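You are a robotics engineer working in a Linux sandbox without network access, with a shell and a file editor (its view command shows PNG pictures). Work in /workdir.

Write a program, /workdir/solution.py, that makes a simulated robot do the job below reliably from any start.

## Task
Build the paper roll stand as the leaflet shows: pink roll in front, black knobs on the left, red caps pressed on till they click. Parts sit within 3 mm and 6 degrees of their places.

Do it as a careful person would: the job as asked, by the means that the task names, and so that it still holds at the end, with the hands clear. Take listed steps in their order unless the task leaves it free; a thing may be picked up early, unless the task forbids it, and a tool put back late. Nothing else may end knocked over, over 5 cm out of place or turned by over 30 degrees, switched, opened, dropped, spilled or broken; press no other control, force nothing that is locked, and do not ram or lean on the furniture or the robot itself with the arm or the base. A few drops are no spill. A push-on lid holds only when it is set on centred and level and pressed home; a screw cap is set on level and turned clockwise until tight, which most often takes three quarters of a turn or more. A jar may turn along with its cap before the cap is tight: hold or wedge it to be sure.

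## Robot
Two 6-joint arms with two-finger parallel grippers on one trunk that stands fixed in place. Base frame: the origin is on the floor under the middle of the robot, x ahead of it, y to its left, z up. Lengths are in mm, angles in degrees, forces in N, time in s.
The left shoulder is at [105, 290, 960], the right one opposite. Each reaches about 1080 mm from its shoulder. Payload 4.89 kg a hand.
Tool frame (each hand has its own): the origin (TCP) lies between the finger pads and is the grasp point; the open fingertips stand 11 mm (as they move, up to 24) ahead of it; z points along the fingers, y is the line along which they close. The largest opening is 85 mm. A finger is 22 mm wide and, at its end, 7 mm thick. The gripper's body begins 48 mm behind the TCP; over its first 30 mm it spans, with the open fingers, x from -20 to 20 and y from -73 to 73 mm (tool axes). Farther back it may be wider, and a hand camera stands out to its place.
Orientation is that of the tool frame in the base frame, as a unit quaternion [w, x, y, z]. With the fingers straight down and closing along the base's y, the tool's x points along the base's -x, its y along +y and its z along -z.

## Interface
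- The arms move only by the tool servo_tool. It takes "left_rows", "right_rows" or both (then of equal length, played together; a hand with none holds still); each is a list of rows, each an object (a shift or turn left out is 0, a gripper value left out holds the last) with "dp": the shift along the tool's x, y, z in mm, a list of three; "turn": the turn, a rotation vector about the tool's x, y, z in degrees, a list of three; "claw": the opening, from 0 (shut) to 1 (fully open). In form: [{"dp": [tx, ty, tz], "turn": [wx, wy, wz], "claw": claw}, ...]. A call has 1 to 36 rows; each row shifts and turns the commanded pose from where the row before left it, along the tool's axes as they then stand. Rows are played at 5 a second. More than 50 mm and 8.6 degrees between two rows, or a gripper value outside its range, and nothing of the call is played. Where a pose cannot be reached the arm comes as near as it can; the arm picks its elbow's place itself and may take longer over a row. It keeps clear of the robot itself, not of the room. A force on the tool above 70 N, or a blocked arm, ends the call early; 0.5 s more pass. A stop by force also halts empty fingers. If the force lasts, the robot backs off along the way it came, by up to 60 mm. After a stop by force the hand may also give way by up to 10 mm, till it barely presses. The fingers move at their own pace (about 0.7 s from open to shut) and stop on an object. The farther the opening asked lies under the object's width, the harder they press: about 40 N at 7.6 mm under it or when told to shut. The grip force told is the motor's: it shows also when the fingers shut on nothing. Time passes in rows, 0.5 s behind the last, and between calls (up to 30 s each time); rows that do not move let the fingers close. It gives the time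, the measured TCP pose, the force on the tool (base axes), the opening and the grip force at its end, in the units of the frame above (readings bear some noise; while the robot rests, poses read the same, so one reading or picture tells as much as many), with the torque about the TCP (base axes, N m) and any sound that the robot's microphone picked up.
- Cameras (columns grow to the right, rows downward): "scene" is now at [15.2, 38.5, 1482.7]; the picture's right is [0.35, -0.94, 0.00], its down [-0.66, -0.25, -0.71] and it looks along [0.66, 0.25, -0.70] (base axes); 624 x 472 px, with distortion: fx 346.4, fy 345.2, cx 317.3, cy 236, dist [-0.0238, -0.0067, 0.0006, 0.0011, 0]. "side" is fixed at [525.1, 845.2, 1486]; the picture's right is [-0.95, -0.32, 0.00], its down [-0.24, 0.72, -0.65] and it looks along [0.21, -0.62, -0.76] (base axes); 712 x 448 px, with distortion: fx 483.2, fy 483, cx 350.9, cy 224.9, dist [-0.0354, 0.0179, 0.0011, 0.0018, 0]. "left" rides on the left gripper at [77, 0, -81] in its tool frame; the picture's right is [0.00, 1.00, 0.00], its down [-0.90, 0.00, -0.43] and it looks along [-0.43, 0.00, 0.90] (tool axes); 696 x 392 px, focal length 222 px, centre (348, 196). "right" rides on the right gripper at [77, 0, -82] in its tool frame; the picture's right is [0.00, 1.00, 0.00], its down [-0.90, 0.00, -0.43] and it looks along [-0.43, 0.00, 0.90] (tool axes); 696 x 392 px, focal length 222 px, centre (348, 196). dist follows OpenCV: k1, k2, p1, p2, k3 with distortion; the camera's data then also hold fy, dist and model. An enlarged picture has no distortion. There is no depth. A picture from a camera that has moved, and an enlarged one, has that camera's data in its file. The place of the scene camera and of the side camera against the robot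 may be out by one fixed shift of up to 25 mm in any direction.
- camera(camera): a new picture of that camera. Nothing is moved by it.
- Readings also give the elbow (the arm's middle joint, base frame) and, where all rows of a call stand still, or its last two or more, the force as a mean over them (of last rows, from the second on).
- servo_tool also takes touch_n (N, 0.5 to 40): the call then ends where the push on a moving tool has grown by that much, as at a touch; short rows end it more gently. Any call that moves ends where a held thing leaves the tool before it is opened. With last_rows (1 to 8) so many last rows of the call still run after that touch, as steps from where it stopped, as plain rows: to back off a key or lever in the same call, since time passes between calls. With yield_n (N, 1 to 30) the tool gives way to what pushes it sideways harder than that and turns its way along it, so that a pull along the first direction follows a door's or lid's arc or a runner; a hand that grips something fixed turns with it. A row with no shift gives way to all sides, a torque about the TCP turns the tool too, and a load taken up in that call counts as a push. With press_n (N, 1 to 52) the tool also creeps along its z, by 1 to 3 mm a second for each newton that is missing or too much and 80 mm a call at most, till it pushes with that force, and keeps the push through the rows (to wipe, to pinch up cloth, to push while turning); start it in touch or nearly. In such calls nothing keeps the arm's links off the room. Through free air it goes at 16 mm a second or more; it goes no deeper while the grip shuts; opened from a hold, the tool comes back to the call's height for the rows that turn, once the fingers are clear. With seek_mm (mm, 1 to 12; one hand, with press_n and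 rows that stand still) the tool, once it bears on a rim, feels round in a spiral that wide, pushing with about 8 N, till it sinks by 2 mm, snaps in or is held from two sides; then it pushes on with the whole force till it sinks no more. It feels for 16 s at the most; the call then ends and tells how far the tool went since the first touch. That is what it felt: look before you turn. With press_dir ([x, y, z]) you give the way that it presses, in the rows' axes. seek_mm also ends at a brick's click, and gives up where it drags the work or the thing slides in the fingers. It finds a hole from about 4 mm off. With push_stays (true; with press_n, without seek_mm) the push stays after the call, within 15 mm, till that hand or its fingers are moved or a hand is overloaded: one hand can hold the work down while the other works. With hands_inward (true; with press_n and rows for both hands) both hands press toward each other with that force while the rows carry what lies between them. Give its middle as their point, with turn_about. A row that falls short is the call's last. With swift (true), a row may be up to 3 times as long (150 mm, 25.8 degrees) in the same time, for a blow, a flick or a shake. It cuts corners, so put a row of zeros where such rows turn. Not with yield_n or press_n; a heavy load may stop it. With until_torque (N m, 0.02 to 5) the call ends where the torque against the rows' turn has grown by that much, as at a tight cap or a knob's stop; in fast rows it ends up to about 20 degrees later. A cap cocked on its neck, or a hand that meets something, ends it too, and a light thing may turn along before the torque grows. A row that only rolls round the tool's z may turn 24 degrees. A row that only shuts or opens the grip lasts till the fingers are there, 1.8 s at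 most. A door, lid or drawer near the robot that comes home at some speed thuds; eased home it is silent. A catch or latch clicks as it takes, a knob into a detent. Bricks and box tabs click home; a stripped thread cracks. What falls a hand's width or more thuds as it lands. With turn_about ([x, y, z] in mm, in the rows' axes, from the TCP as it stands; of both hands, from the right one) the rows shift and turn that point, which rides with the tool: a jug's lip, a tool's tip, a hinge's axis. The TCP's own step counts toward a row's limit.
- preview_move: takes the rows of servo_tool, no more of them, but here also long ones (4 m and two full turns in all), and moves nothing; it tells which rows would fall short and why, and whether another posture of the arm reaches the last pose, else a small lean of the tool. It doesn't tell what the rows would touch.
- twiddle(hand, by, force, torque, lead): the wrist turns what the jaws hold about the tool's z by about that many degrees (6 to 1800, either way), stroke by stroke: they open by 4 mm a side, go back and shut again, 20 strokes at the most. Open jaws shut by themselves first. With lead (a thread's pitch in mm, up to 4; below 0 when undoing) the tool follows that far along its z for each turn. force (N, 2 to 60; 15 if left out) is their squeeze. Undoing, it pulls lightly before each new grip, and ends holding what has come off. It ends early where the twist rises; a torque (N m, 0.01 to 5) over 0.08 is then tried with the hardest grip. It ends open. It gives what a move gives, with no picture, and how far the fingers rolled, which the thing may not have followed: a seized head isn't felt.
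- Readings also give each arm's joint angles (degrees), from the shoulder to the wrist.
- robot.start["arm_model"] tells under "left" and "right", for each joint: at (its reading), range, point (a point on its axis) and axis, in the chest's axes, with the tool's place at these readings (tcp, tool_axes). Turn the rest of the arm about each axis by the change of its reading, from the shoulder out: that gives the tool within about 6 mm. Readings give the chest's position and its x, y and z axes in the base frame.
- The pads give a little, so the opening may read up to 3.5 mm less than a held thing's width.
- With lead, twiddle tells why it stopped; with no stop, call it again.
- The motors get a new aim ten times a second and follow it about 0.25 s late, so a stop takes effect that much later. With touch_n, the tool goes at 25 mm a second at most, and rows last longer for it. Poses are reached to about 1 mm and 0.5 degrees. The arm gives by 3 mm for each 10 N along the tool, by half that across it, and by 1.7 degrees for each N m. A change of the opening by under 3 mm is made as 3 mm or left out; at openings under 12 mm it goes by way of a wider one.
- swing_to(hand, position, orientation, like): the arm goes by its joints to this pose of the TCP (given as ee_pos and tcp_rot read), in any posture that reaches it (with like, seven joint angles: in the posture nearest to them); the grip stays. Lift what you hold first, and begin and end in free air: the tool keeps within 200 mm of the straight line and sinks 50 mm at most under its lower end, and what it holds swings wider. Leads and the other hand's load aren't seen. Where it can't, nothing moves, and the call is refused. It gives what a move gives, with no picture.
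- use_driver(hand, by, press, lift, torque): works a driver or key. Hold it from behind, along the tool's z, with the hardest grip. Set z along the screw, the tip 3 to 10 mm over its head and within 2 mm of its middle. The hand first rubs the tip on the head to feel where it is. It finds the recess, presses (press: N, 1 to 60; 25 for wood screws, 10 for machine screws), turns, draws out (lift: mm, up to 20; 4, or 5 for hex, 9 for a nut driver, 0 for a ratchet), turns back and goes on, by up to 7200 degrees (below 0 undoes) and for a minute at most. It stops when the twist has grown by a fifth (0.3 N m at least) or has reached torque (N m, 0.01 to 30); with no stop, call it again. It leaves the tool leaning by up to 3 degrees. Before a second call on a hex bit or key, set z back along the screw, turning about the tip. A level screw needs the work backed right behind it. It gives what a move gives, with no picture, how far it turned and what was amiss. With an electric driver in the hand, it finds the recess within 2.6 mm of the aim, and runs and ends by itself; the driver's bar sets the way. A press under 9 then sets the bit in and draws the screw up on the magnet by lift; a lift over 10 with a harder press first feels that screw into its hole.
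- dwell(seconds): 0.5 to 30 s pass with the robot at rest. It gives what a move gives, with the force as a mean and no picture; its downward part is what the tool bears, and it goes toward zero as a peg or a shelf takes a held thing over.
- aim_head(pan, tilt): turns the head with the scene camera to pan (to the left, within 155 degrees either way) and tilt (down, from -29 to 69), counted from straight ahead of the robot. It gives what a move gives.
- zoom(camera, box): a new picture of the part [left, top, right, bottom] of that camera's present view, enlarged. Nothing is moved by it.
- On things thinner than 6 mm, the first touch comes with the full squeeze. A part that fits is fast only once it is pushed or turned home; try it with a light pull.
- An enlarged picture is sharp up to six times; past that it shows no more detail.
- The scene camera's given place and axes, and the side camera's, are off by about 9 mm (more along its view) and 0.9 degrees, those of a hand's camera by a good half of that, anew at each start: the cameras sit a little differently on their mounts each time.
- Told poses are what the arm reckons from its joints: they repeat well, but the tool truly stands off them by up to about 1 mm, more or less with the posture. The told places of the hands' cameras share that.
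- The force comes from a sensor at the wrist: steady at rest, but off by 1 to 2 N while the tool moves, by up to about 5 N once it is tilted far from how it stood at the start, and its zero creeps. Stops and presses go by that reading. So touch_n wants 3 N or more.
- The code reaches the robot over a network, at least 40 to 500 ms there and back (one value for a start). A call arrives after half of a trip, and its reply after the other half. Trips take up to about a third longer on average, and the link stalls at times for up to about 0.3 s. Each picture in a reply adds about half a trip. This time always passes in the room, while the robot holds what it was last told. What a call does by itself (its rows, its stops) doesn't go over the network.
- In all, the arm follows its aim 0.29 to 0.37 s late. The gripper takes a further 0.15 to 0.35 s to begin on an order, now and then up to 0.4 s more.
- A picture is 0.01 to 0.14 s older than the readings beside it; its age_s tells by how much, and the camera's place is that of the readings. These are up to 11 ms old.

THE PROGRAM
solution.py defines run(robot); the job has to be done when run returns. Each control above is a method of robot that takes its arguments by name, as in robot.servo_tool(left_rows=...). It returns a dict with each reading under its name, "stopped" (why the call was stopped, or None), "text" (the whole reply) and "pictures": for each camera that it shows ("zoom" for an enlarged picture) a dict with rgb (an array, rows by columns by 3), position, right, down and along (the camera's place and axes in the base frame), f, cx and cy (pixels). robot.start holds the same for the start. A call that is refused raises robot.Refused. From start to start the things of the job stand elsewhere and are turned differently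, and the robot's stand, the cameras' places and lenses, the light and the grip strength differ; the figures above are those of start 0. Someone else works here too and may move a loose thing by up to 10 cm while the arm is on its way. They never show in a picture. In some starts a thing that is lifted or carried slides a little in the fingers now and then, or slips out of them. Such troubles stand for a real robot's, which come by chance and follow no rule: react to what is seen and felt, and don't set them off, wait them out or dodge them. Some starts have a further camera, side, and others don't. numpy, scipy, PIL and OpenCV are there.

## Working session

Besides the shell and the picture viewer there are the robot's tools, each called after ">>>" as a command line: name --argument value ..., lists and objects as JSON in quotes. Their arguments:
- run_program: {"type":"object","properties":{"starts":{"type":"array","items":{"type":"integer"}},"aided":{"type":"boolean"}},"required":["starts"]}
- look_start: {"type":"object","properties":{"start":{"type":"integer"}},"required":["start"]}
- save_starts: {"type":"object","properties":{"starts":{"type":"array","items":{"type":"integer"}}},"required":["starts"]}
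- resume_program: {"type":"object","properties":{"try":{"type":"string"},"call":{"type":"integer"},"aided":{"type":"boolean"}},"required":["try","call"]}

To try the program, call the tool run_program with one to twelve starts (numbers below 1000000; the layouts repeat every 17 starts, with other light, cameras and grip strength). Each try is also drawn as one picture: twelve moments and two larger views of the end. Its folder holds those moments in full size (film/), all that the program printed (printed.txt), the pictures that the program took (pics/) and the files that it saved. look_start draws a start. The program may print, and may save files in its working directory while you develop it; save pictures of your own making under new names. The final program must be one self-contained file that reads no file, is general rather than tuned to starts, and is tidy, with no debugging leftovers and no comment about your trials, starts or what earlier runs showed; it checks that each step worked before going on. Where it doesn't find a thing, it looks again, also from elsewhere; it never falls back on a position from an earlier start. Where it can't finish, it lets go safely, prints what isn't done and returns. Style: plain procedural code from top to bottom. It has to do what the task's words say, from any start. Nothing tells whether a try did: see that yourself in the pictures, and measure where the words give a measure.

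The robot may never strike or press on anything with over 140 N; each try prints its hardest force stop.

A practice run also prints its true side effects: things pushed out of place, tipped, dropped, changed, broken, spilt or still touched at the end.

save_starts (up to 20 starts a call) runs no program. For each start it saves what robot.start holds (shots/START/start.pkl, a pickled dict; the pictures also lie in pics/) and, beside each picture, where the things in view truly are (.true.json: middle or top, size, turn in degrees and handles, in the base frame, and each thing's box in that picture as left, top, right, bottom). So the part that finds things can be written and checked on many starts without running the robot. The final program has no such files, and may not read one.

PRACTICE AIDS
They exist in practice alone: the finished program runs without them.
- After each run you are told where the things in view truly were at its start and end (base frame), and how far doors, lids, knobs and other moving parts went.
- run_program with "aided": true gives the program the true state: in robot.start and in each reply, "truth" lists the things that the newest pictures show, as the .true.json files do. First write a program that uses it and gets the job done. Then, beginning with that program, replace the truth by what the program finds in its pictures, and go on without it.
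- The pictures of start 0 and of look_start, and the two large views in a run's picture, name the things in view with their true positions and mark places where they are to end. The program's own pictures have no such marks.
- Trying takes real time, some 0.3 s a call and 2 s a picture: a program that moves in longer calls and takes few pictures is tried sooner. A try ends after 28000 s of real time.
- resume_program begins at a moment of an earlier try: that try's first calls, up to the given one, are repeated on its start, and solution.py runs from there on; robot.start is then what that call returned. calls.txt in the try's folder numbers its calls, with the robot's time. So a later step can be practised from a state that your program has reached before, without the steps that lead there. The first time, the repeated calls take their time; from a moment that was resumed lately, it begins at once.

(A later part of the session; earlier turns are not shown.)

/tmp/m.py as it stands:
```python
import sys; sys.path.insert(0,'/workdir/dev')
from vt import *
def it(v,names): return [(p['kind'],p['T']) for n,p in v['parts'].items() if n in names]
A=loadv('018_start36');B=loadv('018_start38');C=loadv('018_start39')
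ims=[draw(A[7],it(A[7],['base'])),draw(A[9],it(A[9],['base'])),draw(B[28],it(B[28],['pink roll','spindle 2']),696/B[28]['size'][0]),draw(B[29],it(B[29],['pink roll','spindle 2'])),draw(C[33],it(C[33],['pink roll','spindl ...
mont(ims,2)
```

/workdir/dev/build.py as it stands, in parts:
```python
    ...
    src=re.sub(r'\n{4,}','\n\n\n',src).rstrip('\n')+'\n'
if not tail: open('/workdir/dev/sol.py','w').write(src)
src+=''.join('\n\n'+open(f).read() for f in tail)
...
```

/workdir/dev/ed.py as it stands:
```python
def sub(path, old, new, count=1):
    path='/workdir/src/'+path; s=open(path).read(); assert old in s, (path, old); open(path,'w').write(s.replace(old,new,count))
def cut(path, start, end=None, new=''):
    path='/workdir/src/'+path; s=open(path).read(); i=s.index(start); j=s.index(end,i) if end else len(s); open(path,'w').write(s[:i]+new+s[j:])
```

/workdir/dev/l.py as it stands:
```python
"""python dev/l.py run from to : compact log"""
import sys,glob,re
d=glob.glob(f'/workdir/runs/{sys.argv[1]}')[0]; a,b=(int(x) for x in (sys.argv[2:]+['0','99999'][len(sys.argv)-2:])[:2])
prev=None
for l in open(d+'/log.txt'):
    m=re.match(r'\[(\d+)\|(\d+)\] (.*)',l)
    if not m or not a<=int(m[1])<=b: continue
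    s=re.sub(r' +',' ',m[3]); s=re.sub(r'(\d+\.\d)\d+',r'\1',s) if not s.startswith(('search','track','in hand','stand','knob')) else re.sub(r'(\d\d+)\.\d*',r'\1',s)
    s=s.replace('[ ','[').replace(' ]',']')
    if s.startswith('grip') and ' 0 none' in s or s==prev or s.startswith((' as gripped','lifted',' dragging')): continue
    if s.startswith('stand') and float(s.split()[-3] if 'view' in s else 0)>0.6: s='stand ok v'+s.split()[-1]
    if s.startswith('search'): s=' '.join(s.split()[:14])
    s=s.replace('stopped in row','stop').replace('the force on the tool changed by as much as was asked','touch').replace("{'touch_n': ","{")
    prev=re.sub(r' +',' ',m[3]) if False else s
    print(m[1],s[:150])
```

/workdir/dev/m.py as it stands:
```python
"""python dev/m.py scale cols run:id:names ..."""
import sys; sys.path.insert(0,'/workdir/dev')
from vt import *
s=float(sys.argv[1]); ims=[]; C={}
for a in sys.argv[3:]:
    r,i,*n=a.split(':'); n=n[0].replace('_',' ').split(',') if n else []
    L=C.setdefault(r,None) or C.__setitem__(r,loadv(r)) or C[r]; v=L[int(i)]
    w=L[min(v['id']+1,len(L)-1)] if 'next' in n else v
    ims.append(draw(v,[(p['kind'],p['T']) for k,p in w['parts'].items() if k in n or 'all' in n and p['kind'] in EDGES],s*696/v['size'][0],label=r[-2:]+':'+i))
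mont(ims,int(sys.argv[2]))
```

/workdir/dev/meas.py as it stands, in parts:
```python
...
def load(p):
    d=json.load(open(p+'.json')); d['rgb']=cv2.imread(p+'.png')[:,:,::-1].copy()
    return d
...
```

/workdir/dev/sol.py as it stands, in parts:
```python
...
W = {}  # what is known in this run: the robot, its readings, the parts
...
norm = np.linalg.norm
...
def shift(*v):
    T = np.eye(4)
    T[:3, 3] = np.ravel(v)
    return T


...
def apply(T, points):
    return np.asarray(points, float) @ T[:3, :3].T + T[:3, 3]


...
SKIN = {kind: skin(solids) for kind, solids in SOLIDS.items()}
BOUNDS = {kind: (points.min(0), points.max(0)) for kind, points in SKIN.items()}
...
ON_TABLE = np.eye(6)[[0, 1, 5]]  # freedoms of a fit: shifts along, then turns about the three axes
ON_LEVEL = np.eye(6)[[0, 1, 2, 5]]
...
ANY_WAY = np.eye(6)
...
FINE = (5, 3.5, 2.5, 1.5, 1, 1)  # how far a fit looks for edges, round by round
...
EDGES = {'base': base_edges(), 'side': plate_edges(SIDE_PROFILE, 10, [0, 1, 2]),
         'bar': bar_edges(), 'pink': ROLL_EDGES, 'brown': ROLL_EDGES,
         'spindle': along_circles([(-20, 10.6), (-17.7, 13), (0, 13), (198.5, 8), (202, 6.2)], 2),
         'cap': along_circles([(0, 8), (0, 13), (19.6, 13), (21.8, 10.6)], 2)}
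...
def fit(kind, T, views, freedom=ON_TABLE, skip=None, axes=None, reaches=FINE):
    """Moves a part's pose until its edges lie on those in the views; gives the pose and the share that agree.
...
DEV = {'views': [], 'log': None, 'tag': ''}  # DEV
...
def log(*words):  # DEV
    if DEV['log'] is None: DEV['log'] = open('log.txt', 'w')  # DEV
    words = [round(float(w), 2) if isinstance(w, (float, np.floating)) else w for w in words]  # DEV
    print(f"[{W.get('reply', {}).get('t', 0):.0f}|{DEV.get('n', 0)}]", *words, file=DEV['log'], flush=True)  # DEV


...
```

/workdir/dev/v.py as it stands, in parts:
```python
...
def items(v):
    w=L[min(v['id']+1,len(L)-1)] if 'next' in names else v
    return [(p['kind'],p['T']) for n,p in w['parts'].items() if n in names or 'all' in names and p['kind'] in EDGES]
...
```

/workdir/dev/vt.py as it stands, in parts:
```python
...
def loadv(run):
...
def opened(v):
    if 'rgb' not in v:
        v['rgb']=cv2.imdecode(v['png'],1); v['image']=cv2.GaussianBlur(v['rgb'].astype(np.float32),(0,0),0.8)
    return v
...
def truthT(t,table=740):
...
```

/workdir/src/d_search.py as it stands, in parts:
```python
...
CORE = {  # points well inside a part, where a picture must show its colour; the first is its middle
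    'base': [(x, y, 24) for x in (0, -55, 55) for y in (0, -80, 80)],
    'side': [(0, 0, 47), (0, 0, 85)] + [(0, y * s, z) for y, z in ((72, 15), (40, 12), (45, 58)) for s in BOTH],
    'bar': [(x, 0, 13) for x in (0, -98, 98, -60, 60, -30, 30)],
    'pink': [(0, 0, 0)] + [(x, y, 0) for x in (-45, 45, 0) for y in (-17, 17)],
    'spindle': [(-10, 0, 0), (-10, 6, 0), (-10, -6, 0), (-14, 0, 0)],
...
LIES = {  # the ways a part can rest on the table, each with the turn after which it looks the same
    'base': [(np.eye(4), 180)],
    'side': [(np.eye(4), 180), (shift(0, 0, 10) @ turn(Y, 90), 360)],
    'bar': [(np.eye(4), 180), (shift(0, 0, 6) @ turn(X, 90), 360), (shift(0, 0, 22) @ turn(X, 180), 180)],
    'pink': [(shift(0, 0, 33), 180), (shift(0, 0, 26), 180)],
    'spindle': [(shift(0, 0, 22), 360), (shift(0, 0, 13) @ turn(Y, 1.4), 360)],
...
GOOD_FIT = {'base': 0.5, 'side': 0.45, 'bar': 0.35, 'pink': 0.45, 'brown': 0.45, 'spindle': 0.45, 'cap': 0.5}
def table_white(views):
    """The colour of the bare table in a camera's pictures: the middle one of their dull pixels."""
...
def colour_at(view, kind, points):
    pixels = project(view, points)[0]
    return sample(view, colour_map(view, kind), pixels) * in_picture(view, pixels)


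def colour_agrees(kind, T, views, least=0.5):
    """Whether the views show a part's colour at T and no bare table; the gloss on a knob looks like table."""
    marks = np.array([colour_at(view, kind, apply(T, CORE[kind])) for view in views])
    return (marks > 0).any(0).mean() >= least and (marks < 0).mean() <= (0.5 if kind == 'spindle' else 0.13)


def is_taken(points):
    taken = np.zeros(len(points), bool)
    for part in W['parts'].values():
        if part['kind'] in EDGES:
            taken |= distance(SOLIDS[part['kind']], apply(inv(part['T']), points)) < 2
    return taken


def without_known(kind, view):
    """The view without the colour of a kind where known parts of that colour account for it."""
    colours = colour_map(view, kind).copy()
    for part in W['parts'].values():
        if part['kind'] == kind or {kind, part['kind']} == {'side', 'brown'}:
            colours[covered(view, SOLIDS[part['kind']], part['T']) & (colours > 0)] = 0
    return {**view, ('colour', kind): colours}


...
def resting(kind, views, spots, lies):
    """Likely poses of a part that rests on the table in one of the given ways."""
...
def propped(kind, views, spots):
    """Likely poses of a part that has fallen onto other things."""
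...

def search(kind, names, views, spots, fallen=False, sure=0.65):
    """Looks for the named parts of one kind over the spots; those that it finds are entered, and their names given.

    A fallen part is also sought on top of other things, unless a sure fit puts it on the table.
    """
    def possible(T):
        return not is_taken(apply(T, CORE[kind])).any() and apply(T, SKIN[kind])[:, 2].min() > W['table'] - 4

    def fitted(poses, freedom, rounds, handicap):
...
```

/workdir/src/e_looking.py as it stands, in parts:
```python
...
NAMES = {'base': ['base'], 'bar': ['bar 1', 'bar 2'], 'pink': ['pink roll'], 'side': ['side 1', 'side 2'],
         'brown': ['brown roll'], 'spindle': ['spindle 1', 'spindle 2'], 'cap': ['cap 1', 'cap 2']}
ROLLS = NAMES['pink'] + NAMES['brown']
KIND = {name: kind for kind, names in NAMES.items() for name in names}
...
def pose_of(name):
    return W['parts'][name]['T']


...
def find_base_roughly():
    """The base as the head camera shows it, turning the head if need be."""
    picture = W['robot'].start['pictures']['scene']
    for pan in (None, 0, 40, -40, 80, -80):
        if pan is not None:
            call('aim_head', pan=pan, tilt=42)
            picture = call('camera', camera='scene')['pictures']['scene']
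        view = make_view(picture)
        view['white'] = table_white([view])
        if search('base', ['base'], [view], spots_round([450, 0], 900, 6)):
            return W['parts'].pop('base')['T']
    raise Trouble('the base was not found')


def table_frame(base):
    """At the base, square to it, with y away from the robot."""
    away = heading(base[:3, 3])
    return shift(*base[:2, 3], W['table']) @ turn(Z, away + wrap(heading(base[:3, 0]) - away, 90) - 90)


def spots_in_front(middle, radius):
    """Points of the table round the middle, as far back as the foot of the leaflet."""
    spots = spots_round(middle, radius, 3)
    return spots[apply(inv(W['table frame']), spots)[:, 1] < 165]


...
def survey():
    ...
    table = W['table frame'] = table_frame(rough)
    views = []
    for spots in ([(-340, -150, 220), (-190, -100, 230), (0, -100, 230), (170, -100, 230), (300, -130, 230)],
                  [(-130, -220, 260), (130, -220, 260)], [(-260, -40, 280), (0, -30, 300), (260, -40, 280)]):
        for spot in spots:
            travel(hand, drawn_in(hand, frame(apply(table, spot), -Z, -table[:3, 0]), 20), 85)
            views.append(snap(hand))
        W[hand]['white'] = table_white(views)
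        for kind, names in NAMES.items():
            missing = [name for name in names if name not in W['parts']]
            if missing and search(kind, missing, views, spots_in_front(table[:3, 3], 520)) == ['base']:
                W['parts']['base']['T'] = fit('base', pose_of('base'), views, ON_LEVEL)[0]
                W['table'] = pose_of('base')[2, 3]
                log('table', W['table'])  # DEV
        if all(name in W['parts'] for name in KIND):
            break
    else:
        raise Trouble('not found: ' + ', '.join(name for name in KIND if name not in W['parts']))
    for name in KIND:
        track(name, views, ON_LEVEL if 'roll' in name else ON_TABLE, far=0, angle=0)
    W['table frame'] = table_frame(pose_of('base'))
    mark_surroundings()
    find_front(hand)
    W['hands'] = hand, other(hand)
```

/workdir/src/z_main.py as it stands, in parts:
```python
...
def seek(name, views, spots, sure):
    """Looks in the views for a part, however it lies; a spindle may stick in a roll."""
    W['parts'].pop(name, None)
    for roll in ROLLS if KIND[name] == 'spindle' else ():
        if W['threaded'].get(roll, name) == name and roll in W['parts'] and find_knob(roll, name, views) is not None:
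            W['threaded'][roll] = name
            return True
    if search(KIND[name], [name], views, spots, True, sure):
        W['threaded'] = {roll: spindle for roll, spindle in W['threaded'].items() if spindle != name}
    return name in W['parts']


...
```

View /workdir/pics/a.png

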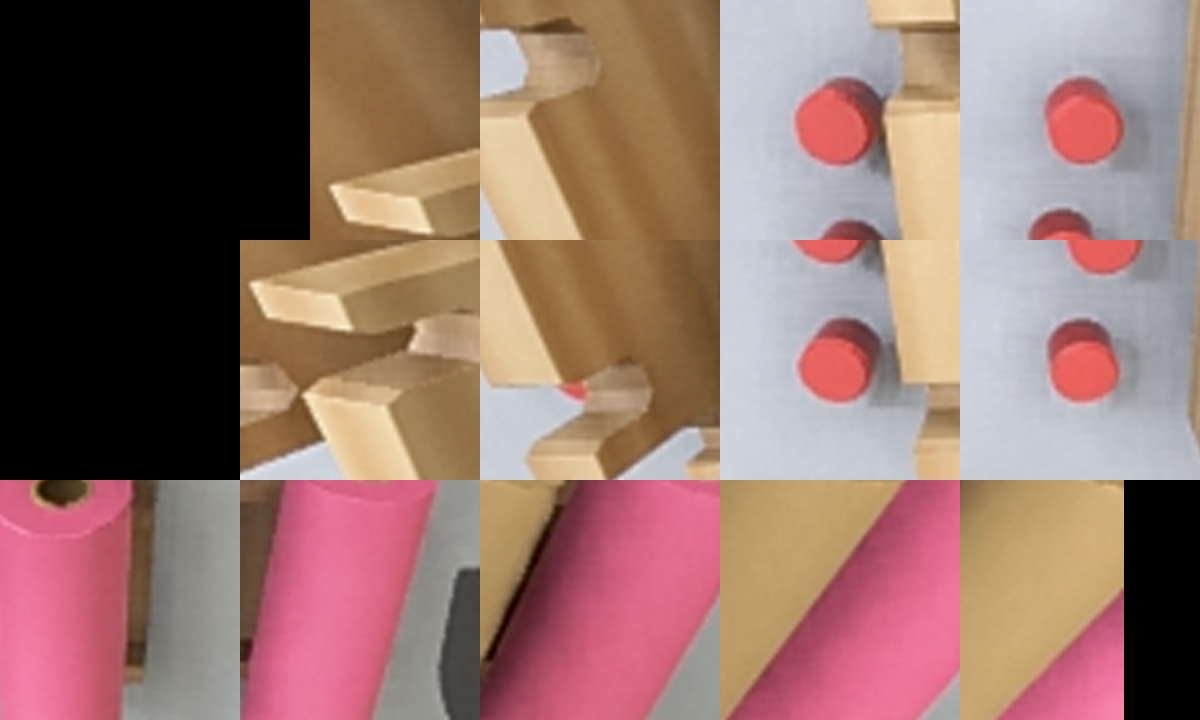

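```bash
cd /workdir; python dev/l.py 029_start117 780 1180 | grep -v "stand ok\|^[0-9]* search\|closed" | cut -c1-120 | head -56; python dev/l.py 029_start112 420 620 | grep -v "stand ok" | cut -c1-120 | head -24
```

```text
781 track pink roll [0.36 -0.3 0.] [-0. -0. 0.] 0.98 view 74
781 knob 4 0.62 [-100 0. -1.5] view 74
781 grip pink roll 135 0.6 [0. 0. 12.4] z [-0. 0. -1.] room 8 8
781 grip pink roll 100 6.9 [3.4 -1.9 11.1] z [-0.2 0.3 -0.9] room 8 8
784 grip pink roll 135 0.6 [0. 0. 12.4] z [-0. 0. -1.] room 8 8
788 track pink roll [0.14 0.35 0.] [-0. -0. 0.08] 0.84 view 75
792  left {6} [809.5 -53.7 776.8] F [1.2 -0.5 -0.2] w 62.9 
802 TEST DROP ['pink roll', 'spindle 1'] [796.2 95.6 906.6]
802 TROUBLE pink roll slipped (test)
832 knob 12 0.74 [-99 0. -1.5] view 77
844 knob 11 0.72 [-99 0. -1.5] view 77
844 grip pink roll 172 2.0 [-20. 0. 12.4] z [0. 0. -1.] room 8 8
844 grip pink roll 455 2.5 [-20. 0. 12.4] z [0. 0. -1.] room 8 8
850 track pink roll [-0.18 -0.18 0.] [0. 0. 0.03] 0.87 view 83
850 knob 11 0.62 [-98 -0. -1.5] view 83
850 grip pink roll 172 2.4 [-20. 0. 12.4] z [0. 0. -1.] room 8 8
850 grip pink roll 129 8.5 [-15.0 0. 10.0] z [-0.4 0.3 -0.8] room 8 8
853 grip pink roll 172 2.4 [-20. 0. 12.4] z [0. 0. -1.] room 8 8
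857 track pink roll [0.02 0.15 0.] [0. 0. -0.11] 0.81 view 84
861  left {6} [720.4 -38.3 776.5] F [0.8 -0.6 -0.5] w 63.2 
872 TEST DROP ['pink roll', 'spindle 1'] [783.3 202. 907.6]
872 TROUBLE pink roll slipped (test)
912 knob 3 0.5 [-70 0. 1.34] view 86
934 knob 3 0.5 [-70 0. 1.19] view 86
941 track pink roll [-0.06 -0.36 0.] [0. 0. 0.05] 0.93 view 92
941 knob 2 0.7 [-69 0. 4.37] view 92
941 grip pink roll 948 5.5 [0. 0. 12.4] z [0.0 -0.0 -1.] room 8 8
941 grip pink roll 343 13.6 [-1.7 -4.1 11.4] z [0.4 0.0 -0.9] room 8 7.2
949 grip pink roll 948 5.5 [0. 0. 12.4] z [0.0 -0.0 -1.] room 8 8
954 track pink roll [-0.06 -0.16 0.] [-0. -0. -0.05] 0.88 view 93
958  left {6} [821.5 198.5 814.1] F [0.5 -1.1 -0.1] w 63.2 
970 in hand pink roll [-0.16 0. 0.05] [0. -0.24 -0.] 0.91 view 94
975  left {4} [811.7 -49.9 777.8] F [0.8 -0.7 -2.3] w 50.8 stop 5 (left hand): touch
980 track pink roll [0.25 -0.22 0.] [0. -0. 0.09] 0.88 view 95
986 track pink roll [0.01 -0.02 0.] [-0. 0. -0.03] 0.9 view 96
986 knob 2 0.51 [-70 0. -1.5] view 96
986 grip pink roll 805 5.4 [0. 0. 12.4] z [0. -0. -1.] room 8 8
986 grip pink roll 2011 5.7 [0. 0. 12.4] z [0. -0. -1.] room 8 8
995 grip pink roll 805 5.4 [0. 0. 12.4] z [0. -0. -1.] room 8 8
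999 track pink roll [-0. -0.17 0.] [-0. 0. -0.05] 0.87 view 97
1004  left {6} [810.6 -49. 777.] F [1.3 -0.7 -0.4] w 63.2 
1010 in hand pink roll [-0.01 0. 0.13] [-0. -0.39 0.] 0.96 view 98
1014  left {4} [810.5 -48.5 777.8] F [0.2 -0.2 -2.2] w 50.8 stop 5 (left hand): touch
1020 track pink roll [-0.28 0.15 0.] [0. -0. 0.02] 0.91 view 99
1026 track pink roll [-0.11 0.09 0.] [-0. 0. -0.03] 0.95 view 100
1026 knob 2 0.57 [-70 -0. -1.5] view 100
1026 grip pink roll 811 5.4 [0. 0. 12.4] z [-0. 0. -1.] room 8 8
1026 grip pink roll 2005 5.7 [0. 0. 12.4] z [-0. 0. -1.] room 8 8
1034 grip pink roll 811 5.4 [0. 0. 12.4] z [-0. 0. -1.] room 8 8
1038 track pink roll [-0.05 -0.13 0.] [-0. -0. 0.06] 0.88 view 101
1042  left {6} [811.6 -49.3 776.8] F [0.5 -0.4 -0.3] w 63.2 
1048 in hand pink roll [-0.43 -0. 0.11] [0. -0.18 0.] 0.92 view 102
1052  left {4} [811.9 -49.4 777.] F [0.1 -0.3 -2.2] w 50.8 stop 5 (left hand): touch
1058 track pink roll [0.34 -0.53 0.] [-0. 0. 0.12] 0.86 view 103
1064 track pink roll [-0.09 0.42 0.] [0. -0. -0.04] 0.95 view 104
1064 knob 2 0.6 [-70 0. -1.5] view 104
420 closed 50.7 F [2.1 -0.9 1.8] 39.5
429 in hand pink roll [0.47 -0. -1.29] [-0. -1.18 -0.] 0.66 view 43
436  left {5} [848. 244.4 837.7] F [0.3 0.2 -1.8] w 50.7 stop 20 (left hand): touch
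436 seat pink roll 0 [0.9 0.1 2.0] [0.3 0.2 -1.8]
448 track pink roll [1.39 0.27 -0.36] [0. 0. 0.] 0.93 view 44
448 track spindle 1 [1.57 0.31 0.21] [0. 0. 0.] 0.75 view 44
448 misfits {'pink roll': 1.5, 'spindle 1': 3.8}
458  left {6} [864. 379.5 841.3] F [1.8 0.3 -0.4] w 0.0 
469 track pink roll [1.68 0.22 -0.05] [0. 0. 0.] 0.97 view 46
469 track spindle 1 [0.65 -0.49 0.36] [0. 0. 0.] 0.7 view 46
469 misfits {'pink roll': 3.1, 'spindle 1': 1.8}
469 SAVED p
469 grip brown roll 1503 2.2 [0. 0. 12.4] z [0. 0. -1.] room 7.8 8
487 track brown roll [-0.18 0.52 0.] [0. 0. 0.09] 0.8 view 48
492  left {6} [906.3 450.4 786.2] F [0.9 0.4 -0.4] w 63.3 
494 closed 51.7 F [0.8 -0.1 -0.5] 39.2
502 TEST DROP ['brown roll'] [848. 150.4 912.4]
502 TROUBLE brown roll slipped (test)
529 search brown roll [989 283 775] up [0. 0. 1.] [0.38 0.24 0.18 0.]
546 search brown roll [907 239 812] up [-0.36 -0.02 0.93] [0.77 0.7 0.5 0.5
566 search brown roll [907 239 812] up [-0.36 -0.02 0.93] [0.81 0.8 0.8 0.8
566 grip brown roll 2248 none
566 grip brown roll 12 none
566 grip spindle 2 1180 7.7 [55.2 0. 15.3] z [0.0 -0.3 -0.9] room 4.8 2.4
```

```bash
cd /workdir; grep -n "view" runs/029_start112/log.txt | sed -n '/\[5[0-9][0-9]|/p' | cut -c1-100 | head; python dev/m.py 0.9 2 029_start112:49 029_start112:53 029_start112:54 029_start112:55:brown_roll
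```

```text
201:[508|214] stand [-0.02 -0.26  0.93] [-0.1   0.04 -0.07] 0.65 view 49
202:[508|214] stand [-0.02 -0.26  0.93] [-0.1   0.04 -0.07] 0.65 view 49
203:[508|214] stand [-0.02 -0.26  0.93] [-0.1   0.04 -0.07] 0.65 view 49
```

View /workdir/pics/a.png

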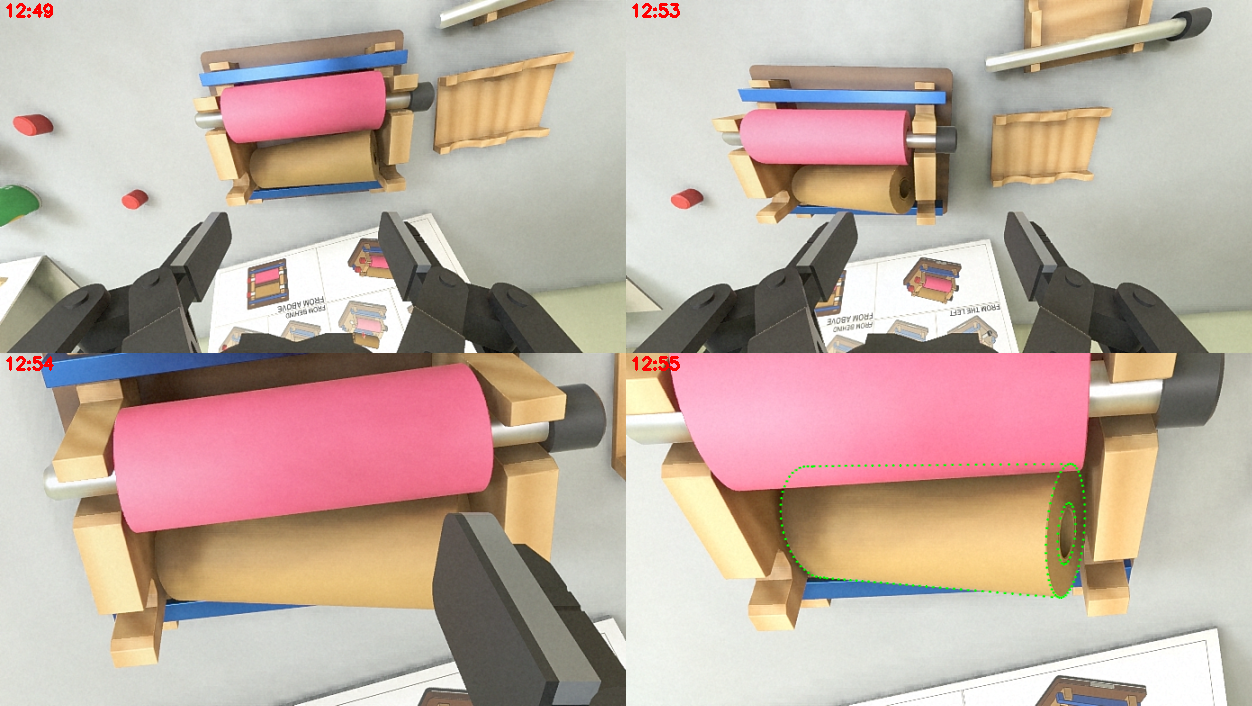

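```bash
cd /workdir; export OMP_NUM_THREADS=1; cp -r src /tmp/src_w8; cat > /tmp/e.py <<'E'
import sys; sys.path.insert(0,'/workdir/dev')
from ed import *
sub('d_search.py',"{kind, part['kind']} == {'side', 'brown'}:","{kind, part['kind']} in ({'side', 'brown'}, {'pink', 'cap'}):")
cut('d_search.py','def search(',None,'''def search(name, views, spots, fallen=False, sure=0.65):
    """Looks for a part over the spots and enters it; false if it is not found.

    A fallen part is also sought on top of other things, unless a sure fit puts it on the table.
    """
    def possible(T):
        return not is_taken(apply(T, CORE[kind])).any() and apply(T, SKIN[kind])[:, 2].min() > W['table'] - 4

    def fitted(poses, freedom, rounds, handicap):
        for T in filter(possible, poses):
            for reaches in rounds:
                T, agree = fit(kind, T, views, freedom, (), shift(apply(T, CORE[kind][0])), reaches)
            if possible(T) and colour_agrees(kind, T, views):
                witnesses = sum((colour_at(view, kind, apply(T, CORE[kind])) > 0).mean() > 0.3 for view in views)
                yield agree - handicap + 0.2 * (witnesses > 1), agree, T

    kind = KIND[name]
    W['parts'].pop(name, None)
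    views = [without_known(kind, view) for view in views]
    poses = resting(kind, views, spots, LIES[kind][:3 if fallen else 1])
    fits = list(fitted(poses, ON_LEVEL if name in ROLLS else ON_TABLE, [FINE], 0))
    if fallen and not any(agree > sure for _, agree, _ in fits):
        fits += fitted(propped(kind, views, spots), ANY_WAY, [(9, 7, 5, 5), FINE], 0.1)
    merit, agree, T = max(fits, key=lambda result: result[0], default=(0, 0, None))
    log('search', name, *([] if T is None else [T[:3, 3], 'up', T[2, :3]]), np.sort([f[1] for f in fits])[::-1][:10])  # DEV
    DEV['fits'] = fits  # DEV
    if agree >= max(GOOD_FIT[kind], 0.45 * fallen):
        W['parts'][name] = {'kind': kind, 'T': T}
    return name in W['parts']


''')
sub('e_looking.py',"if search('base', ['base'], [view]","if search('base', [view]")
sub('e_looking.py',"""        for kind, names in NAMES.items():
            missing = [name for name in names if name not in W['parts']]
            if missing and search(kind, missing, views, spots_in_front(table[:3, 3], 520)) == ['base']:
""","""        for name in KIND:
            if name not in W['parts'] and search(name, views, spots_in_front(table[:3, 3], 520)) and name == 'base':
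""")
sub('z_main.py',"search(KIND[name], [name], views","search(name, views")
E
python /tmp/e.py; python dev/build.py
cat > dev/surv.py <<'E'
"""offline survey: python dev/surv.py runs..."""
import sys,json,os,time; sys.path.insert(0,'/workdir/dev')
from vt import *
import io
def truth(layout):
    things={}
    for f in glob.glob(f'/workdir/shots/{layout}/pics/*.true.json'):
        d=json.load(open(f)); d=d['things'] if isinstance(d,dict) else d
        for t in d:
            if 'centre' in t: things[(t['name'],tuple(np.round(t['centre'])))]=t
    out=[]
    for t in things.values():
        k,T=truthT(t)
        if k in EDGES: out.append((k,T))
    return out
def one(d):
    t0=time.process_time()
    L=loadv(d); n=int(d.split('start')[-1])
    views=[opened(v) for v in L[:14] if v['hand'] and v['f']<230][:5]
    hand=views[0]['hand']
    W.clear(); W.update(parts={},table=740.0,built=[],lost=[]); DEV['log']=io.StringIO()
    W[hand]={'white':table_white(views),'load':{}}
    tr=truth(n%17); tb=[T for k,T in tr if k=='base'][0]
    table=table_frame(tb); W['table frame']=table
    s=[]
    def err(k,T):
        f=(lambda U: apply(U,np.mean(BOUNDS[k],0)))
        return min([norm((f(U)-f(T))[:2]) for kk,U in tr if kk==k] or [-1])
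    for name in KIND:
        k=KIND[name]
        if not search(name,views,spots_in_front(table[:3,3],520)): s.append(f'{name} MISSING'); continue
        if name=='base': W['parts']['base']['T']=fit('base',pose_of('base'),views,ON_LEVEL)[0]; W['table']=pose_of('base')[2,3]
        F=sorted(DEV['fits'],key=lambda f:-f[0]); e=err(k,F[0][2]); bad=[f for f in F if err(k,f[2])>20]
        single=F[0][0]-F[0][1]<0.1
        if e>6 or single or F[0][1]<GOOD_FIT[k]+0.08 or bad and bad[0][1]>GOOD_FIT[k]-0.05:
            s.append(f"{name} e{e:.0f} a{F[0][1]:.2f}{'S' if single else ''}"+(f" false {bad[0][1]:.2f}{'S' if bad[0][0]-bad[0][1]<0.1 else ''}" if bad else ''))
    return f"{d.split('/')[-1]} {time.process_time()-t0:.0f}s | "+' ; '.join(s)
if __name__=='__main__':
    from multiprocessing import Pool
    with Pool(2) as p:
        for l in p.imap(one,[d for r in sys.argv[1:] for d in sorted(glob.glob(f'/workdir/runs/{r}*'))]): print(l,flush=True)
E
timeout 575 python dev/surv.py 027 028 029_start113
```

```text
2419 lines
027_start112 33s | 
027_start113 37s | bar 1 e1 a0.83 false 0.55 ; brown roll e1 a0.77 false 0.61S
027_start114 31s | base e1 a0.78 false 0.46 ; cap 1 e2 a0.58 false 0.20S ; cap 2 e1 a0.57 false 0.20S
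027_start115 39s | 
027_start116 39s | bar 1 e0 a0.76 false 0.57 ; brown roll e1 a0.75 false 0.65S ; cap 2 e1 a0.54 false 0.24S
027_start117 39s | brown roll e0 a0.81 false 0.40
027_start118 40s | base e1 a0.57 false 0.31 ; brown roll e1 a0.73 false 0.41
027_start119 33s | base e0 a0.86 false 0.51 ; side 1 e0 a0.81 false 0.41 ; side 2 e0 a0.85 false 0.41
027_start120 35s | bar 1 e0 a0.75 false 0.38 ; bar 2 e1 a0.64 false 0.38
027_start121 33s | bar 1 e0 a0.87 false 0.62 ; cap 1 e1 a0.76 false 0.47S ; cap 2 e0 a0.64 false 0.47S
027_start128 40s | side 1 e1 a0.73 false 0.40 ; side 2 e1 a0.79 false 0.40 ; brown roll e1 a0.63 false 0.42
027_start130 32s | base MISSING ; bar 1 e1 a0.40 false 0.30 ; bar 2 MISSING ; side 1 e1 a0.50 false 0.25S ; spindle 2 e2 a0.52 false 0.24
028_start131 26s | base e1 a0.77 false 0.50
028_start132 37s | cap 2 e2 a0.58 false 0.38S
028_start133 32s | bar 1 e1 a0.78 false 0.55 ; brown roll e1 a0.75 false 0.49
028_start134 35s | 
028_start135 37s | 
028_start136 29s | base e1 a0.53 false 0.28 ; spindle 1 e2 a0.47 false 0.32 ; spindle 2 e3 a0.47 false 0.31
028_start137 38s | bar 1 e0 a0.73 false 0.42 ; bar 2 e0 a0.71 false 0.42 ; side 1 e0 a0.74 false 0.40S ; brown roll e1 a0.78 false 0.65S
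028_start138 34s | bar 1 e1 a0.88 false 0.59
028_start139 39s | base e2 a0.56 false 0.42 ; side 1 e1 a0.75 false 0.44 ; side 2 e1 a0.73 false 0.44
028_start140 40s | brown roll e0 a0.75 false 0.61S ; cap 2 e1 a0.85S
028_start141 37s | 
028_start142 35s | bar 1 e0 a0.86 false 0.59 ; brown roll e1 a0.80 false 0.51S
029_start113 41s | bar 1 e1 a0.85 false 0.57 ; bar 2 e0 a0.78 false 0.57 ; brown roll e1 a0.76 false 0.57S
```

```bash
cd /workdir; export OMP_NUM_THREADS=1; head -24 runs/029_start130/log.txt | cut -c1-140; head -16 runs/028_start136/log.txt | cut -c1-140; python dev/m.py 1 2 027_start130:5 027_start130:6 028_start136:3 028_start136:5
```

```text
[0|0] search base [ 774.75 -519.48  740.  ] up [0. 0. 1.] [0.91 0.91 0.91 0.91 0.91 0.89 0.67 0.62 0.44 0.42]
[7|2] camera left [0.78 0.58 5.45] [-0.02  0.29 -0.4 ] 1.0
[7|3] camera right [ 4.86 -1.28  4.43] [ 0.31 -0.44  0.15] 0.95
[25|13] search base [ 761.87 -519.29  740.  ] up [0. 0. 1.] [0.44 0.29 0.28 0.28 0.26 0.26 0.25 0.24 0.24 0.23]
[25|13] search bar 1 [ 651.3  -414.77  740.  ] up [0. 0. 1.] [0.5  0.44 0.4  0.39 0.32 0.27 0.2  0.17]
[25|13] search bar 2 [ 543.73 -432.24  740.  ] up [0. 0. 1.] [0.44 0.32 0.27 0.2  0.17]
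[25|13] search pink roll [ 967.6  -374.32  771.61] up [0. 0. 1.] [0.64 0.64 0.29 0.27 0.27 0.26 0.26 0.25 0.25 0.2 ]
[25|13] search side 1 [ 589.44 -589.84  740.  ] up [0. 0. 1.] [0.5  0.5  0.34 0.33 0.33 0.32 0.27 0.25 0.25 0.21]
[25|13] search side 2 [ 510.09 -595.47  740.  ] up [0. 0. 1.] [0.55 0.36 0.35 0.25 0.25 0.21]
[25|13] search brown roll [ 908.55 -420.53  772.  ] up [0. 0. 1.] [0.63 0.61 0.39 0.33 0.32 0.32 0.29 0.27 0.24]
[25|13] search spindle 1 [ 876.08 -150.82  762.  ] up [0. 0. 1.] [0.53 0.53 0.53 0.52 0.52 0.5  0.5  0.49 0.49 0.38]
[25|13] search spindle 2 [ 906.13 -188.16  762.  ] up [0. 0. 1.] [0.52 0.5  0.5  0.49 0.49 0.37 0.35 0.35 0.33 0.3 ]
[25|13] search cap 1 [ 509.55 -669.96  740.  ] up [1. 0. 0.] [0.73 0.33 0.28]
[25|13] search cap 2 [ 343.67 -781.34  740.  ] up [1. 0. 0.] [0.33 0.28]
[61|17] search base [ 761.83 -519.13  740.  ] up [0. 0. 1.] [0.5  0.5  0.33 0.31 0.26 0.25 0.24 0.24 0.23 0.23]
[61|17] table 737.73
[61|17] search cap 2 [ 477.02 -628.84  737.73] up [1. 0. 0.] [0.68 0.37 0.27]
[61|17] track base [ 0. -0.  0.] [ 0.  0. -0.] 0.63 view 3
[61|17] track bar 1 [0.08 0.2  0.  ] [ 0.    0.   -0.05] 0.5 view 3
[61|17] track bar 2 [0.14 0.43 0.  ] [ 0.    0.   -0.21] 0.41 view 3
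[61|17] track pink roll [ 0.11 -0.13 -0.01] [ 0.    0.   -0.03] 0.7 view 3
[61|17] track side 1 [ 0.38 -0.09  0.  ] [ 0.   0.  -0.1] 0.56 view 3
[61|17] track side 2 [ 0.21 -0.25 -0.  ] [ 0.    0.   -0.09] 0.52 view 3
[61|17] track brown roll [ 0.22 -0.18 -0.08] [0.   0.   0.08] 0.66 view 3
[0|0] search base [802.87 210.22 740.  ] up [0. 0. 1.] [0.83 0.83 0.83 0.83 0.73 0.73 0.47 0.47 0.47 0.45]
[4|2] camera left [-1.23 -4.34 -3.47] [ 0.33  0.05 -0.29] 0.94
[4|3] camera right [-0.86 -1.37 -0.76] [-0.5   0.7  -0.21] 1.0
[17|13] search base [819.37 215.78 740.  ] up [0. 0. 1.] [0.53 0.53 0.49 0.29 0.28 0.28 0.26 0.25 0.24 0.24]
[17|13] table 737.94
[17|13] search bar 1 [692.1  221.21 737.94] up [0. 0. 1.] [0.54 0.53]
[17|13] search bar 2 [660.89 185.21 737.94] up [0. 0. 1.] [0.53]
[17|13] search pink roll [879.55 499.67 773.91] up [0. 0. 1.] [0.53 0.53 0.52 0.29 0.21 0.21 0.21 0.19 0.16 0.12]
[17|13] search side 1 [796.77  38.83 737.94] up [0. 0. 1.] [0.61 0.61 0.6  0.36 0.34 0.34 0.19 0.17 0.16 0.12]
[17|13] search side 2 [731.71  -9.34 737.94] up [0. 0. 1.] [0.66 0.47 0.4  0.19 0.17 0.16 0.12]
[17|13] search brown roll [849.5  431.12 774.33] up [0. 0. 1.] [0.65 0.64 0.37 0.36 0.36 0.35 0.31 0.28 0.27]
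[17|13] search spindle 1 [636.4  594.99 759.94] up [0. 0. 1.] [0.47 0.47 0.47 0.47 0.46 0.46 0.46 0.46 0.39 0.38]
[17|13] search spindle 2 [684.05 603.22 759.94] up [0. 0. 1.] [0.46 0.46 0.46 0.39 0.38 0.38 0.34 0.34 0.33 0.31]
[17|13] search cap 1 [859.98 -47.67 737.94] up [1. 0. 0.] [0.68 0.64 0.27 0.23]
[17|13] search cap 2 [679.89 -64.45 737.94] up [1. 0. 0.] [0.64 0.27 0.23]
[17|13] track base [-0. -0.  0.] [ 0.  0. -0.] 0.77 view 3
```

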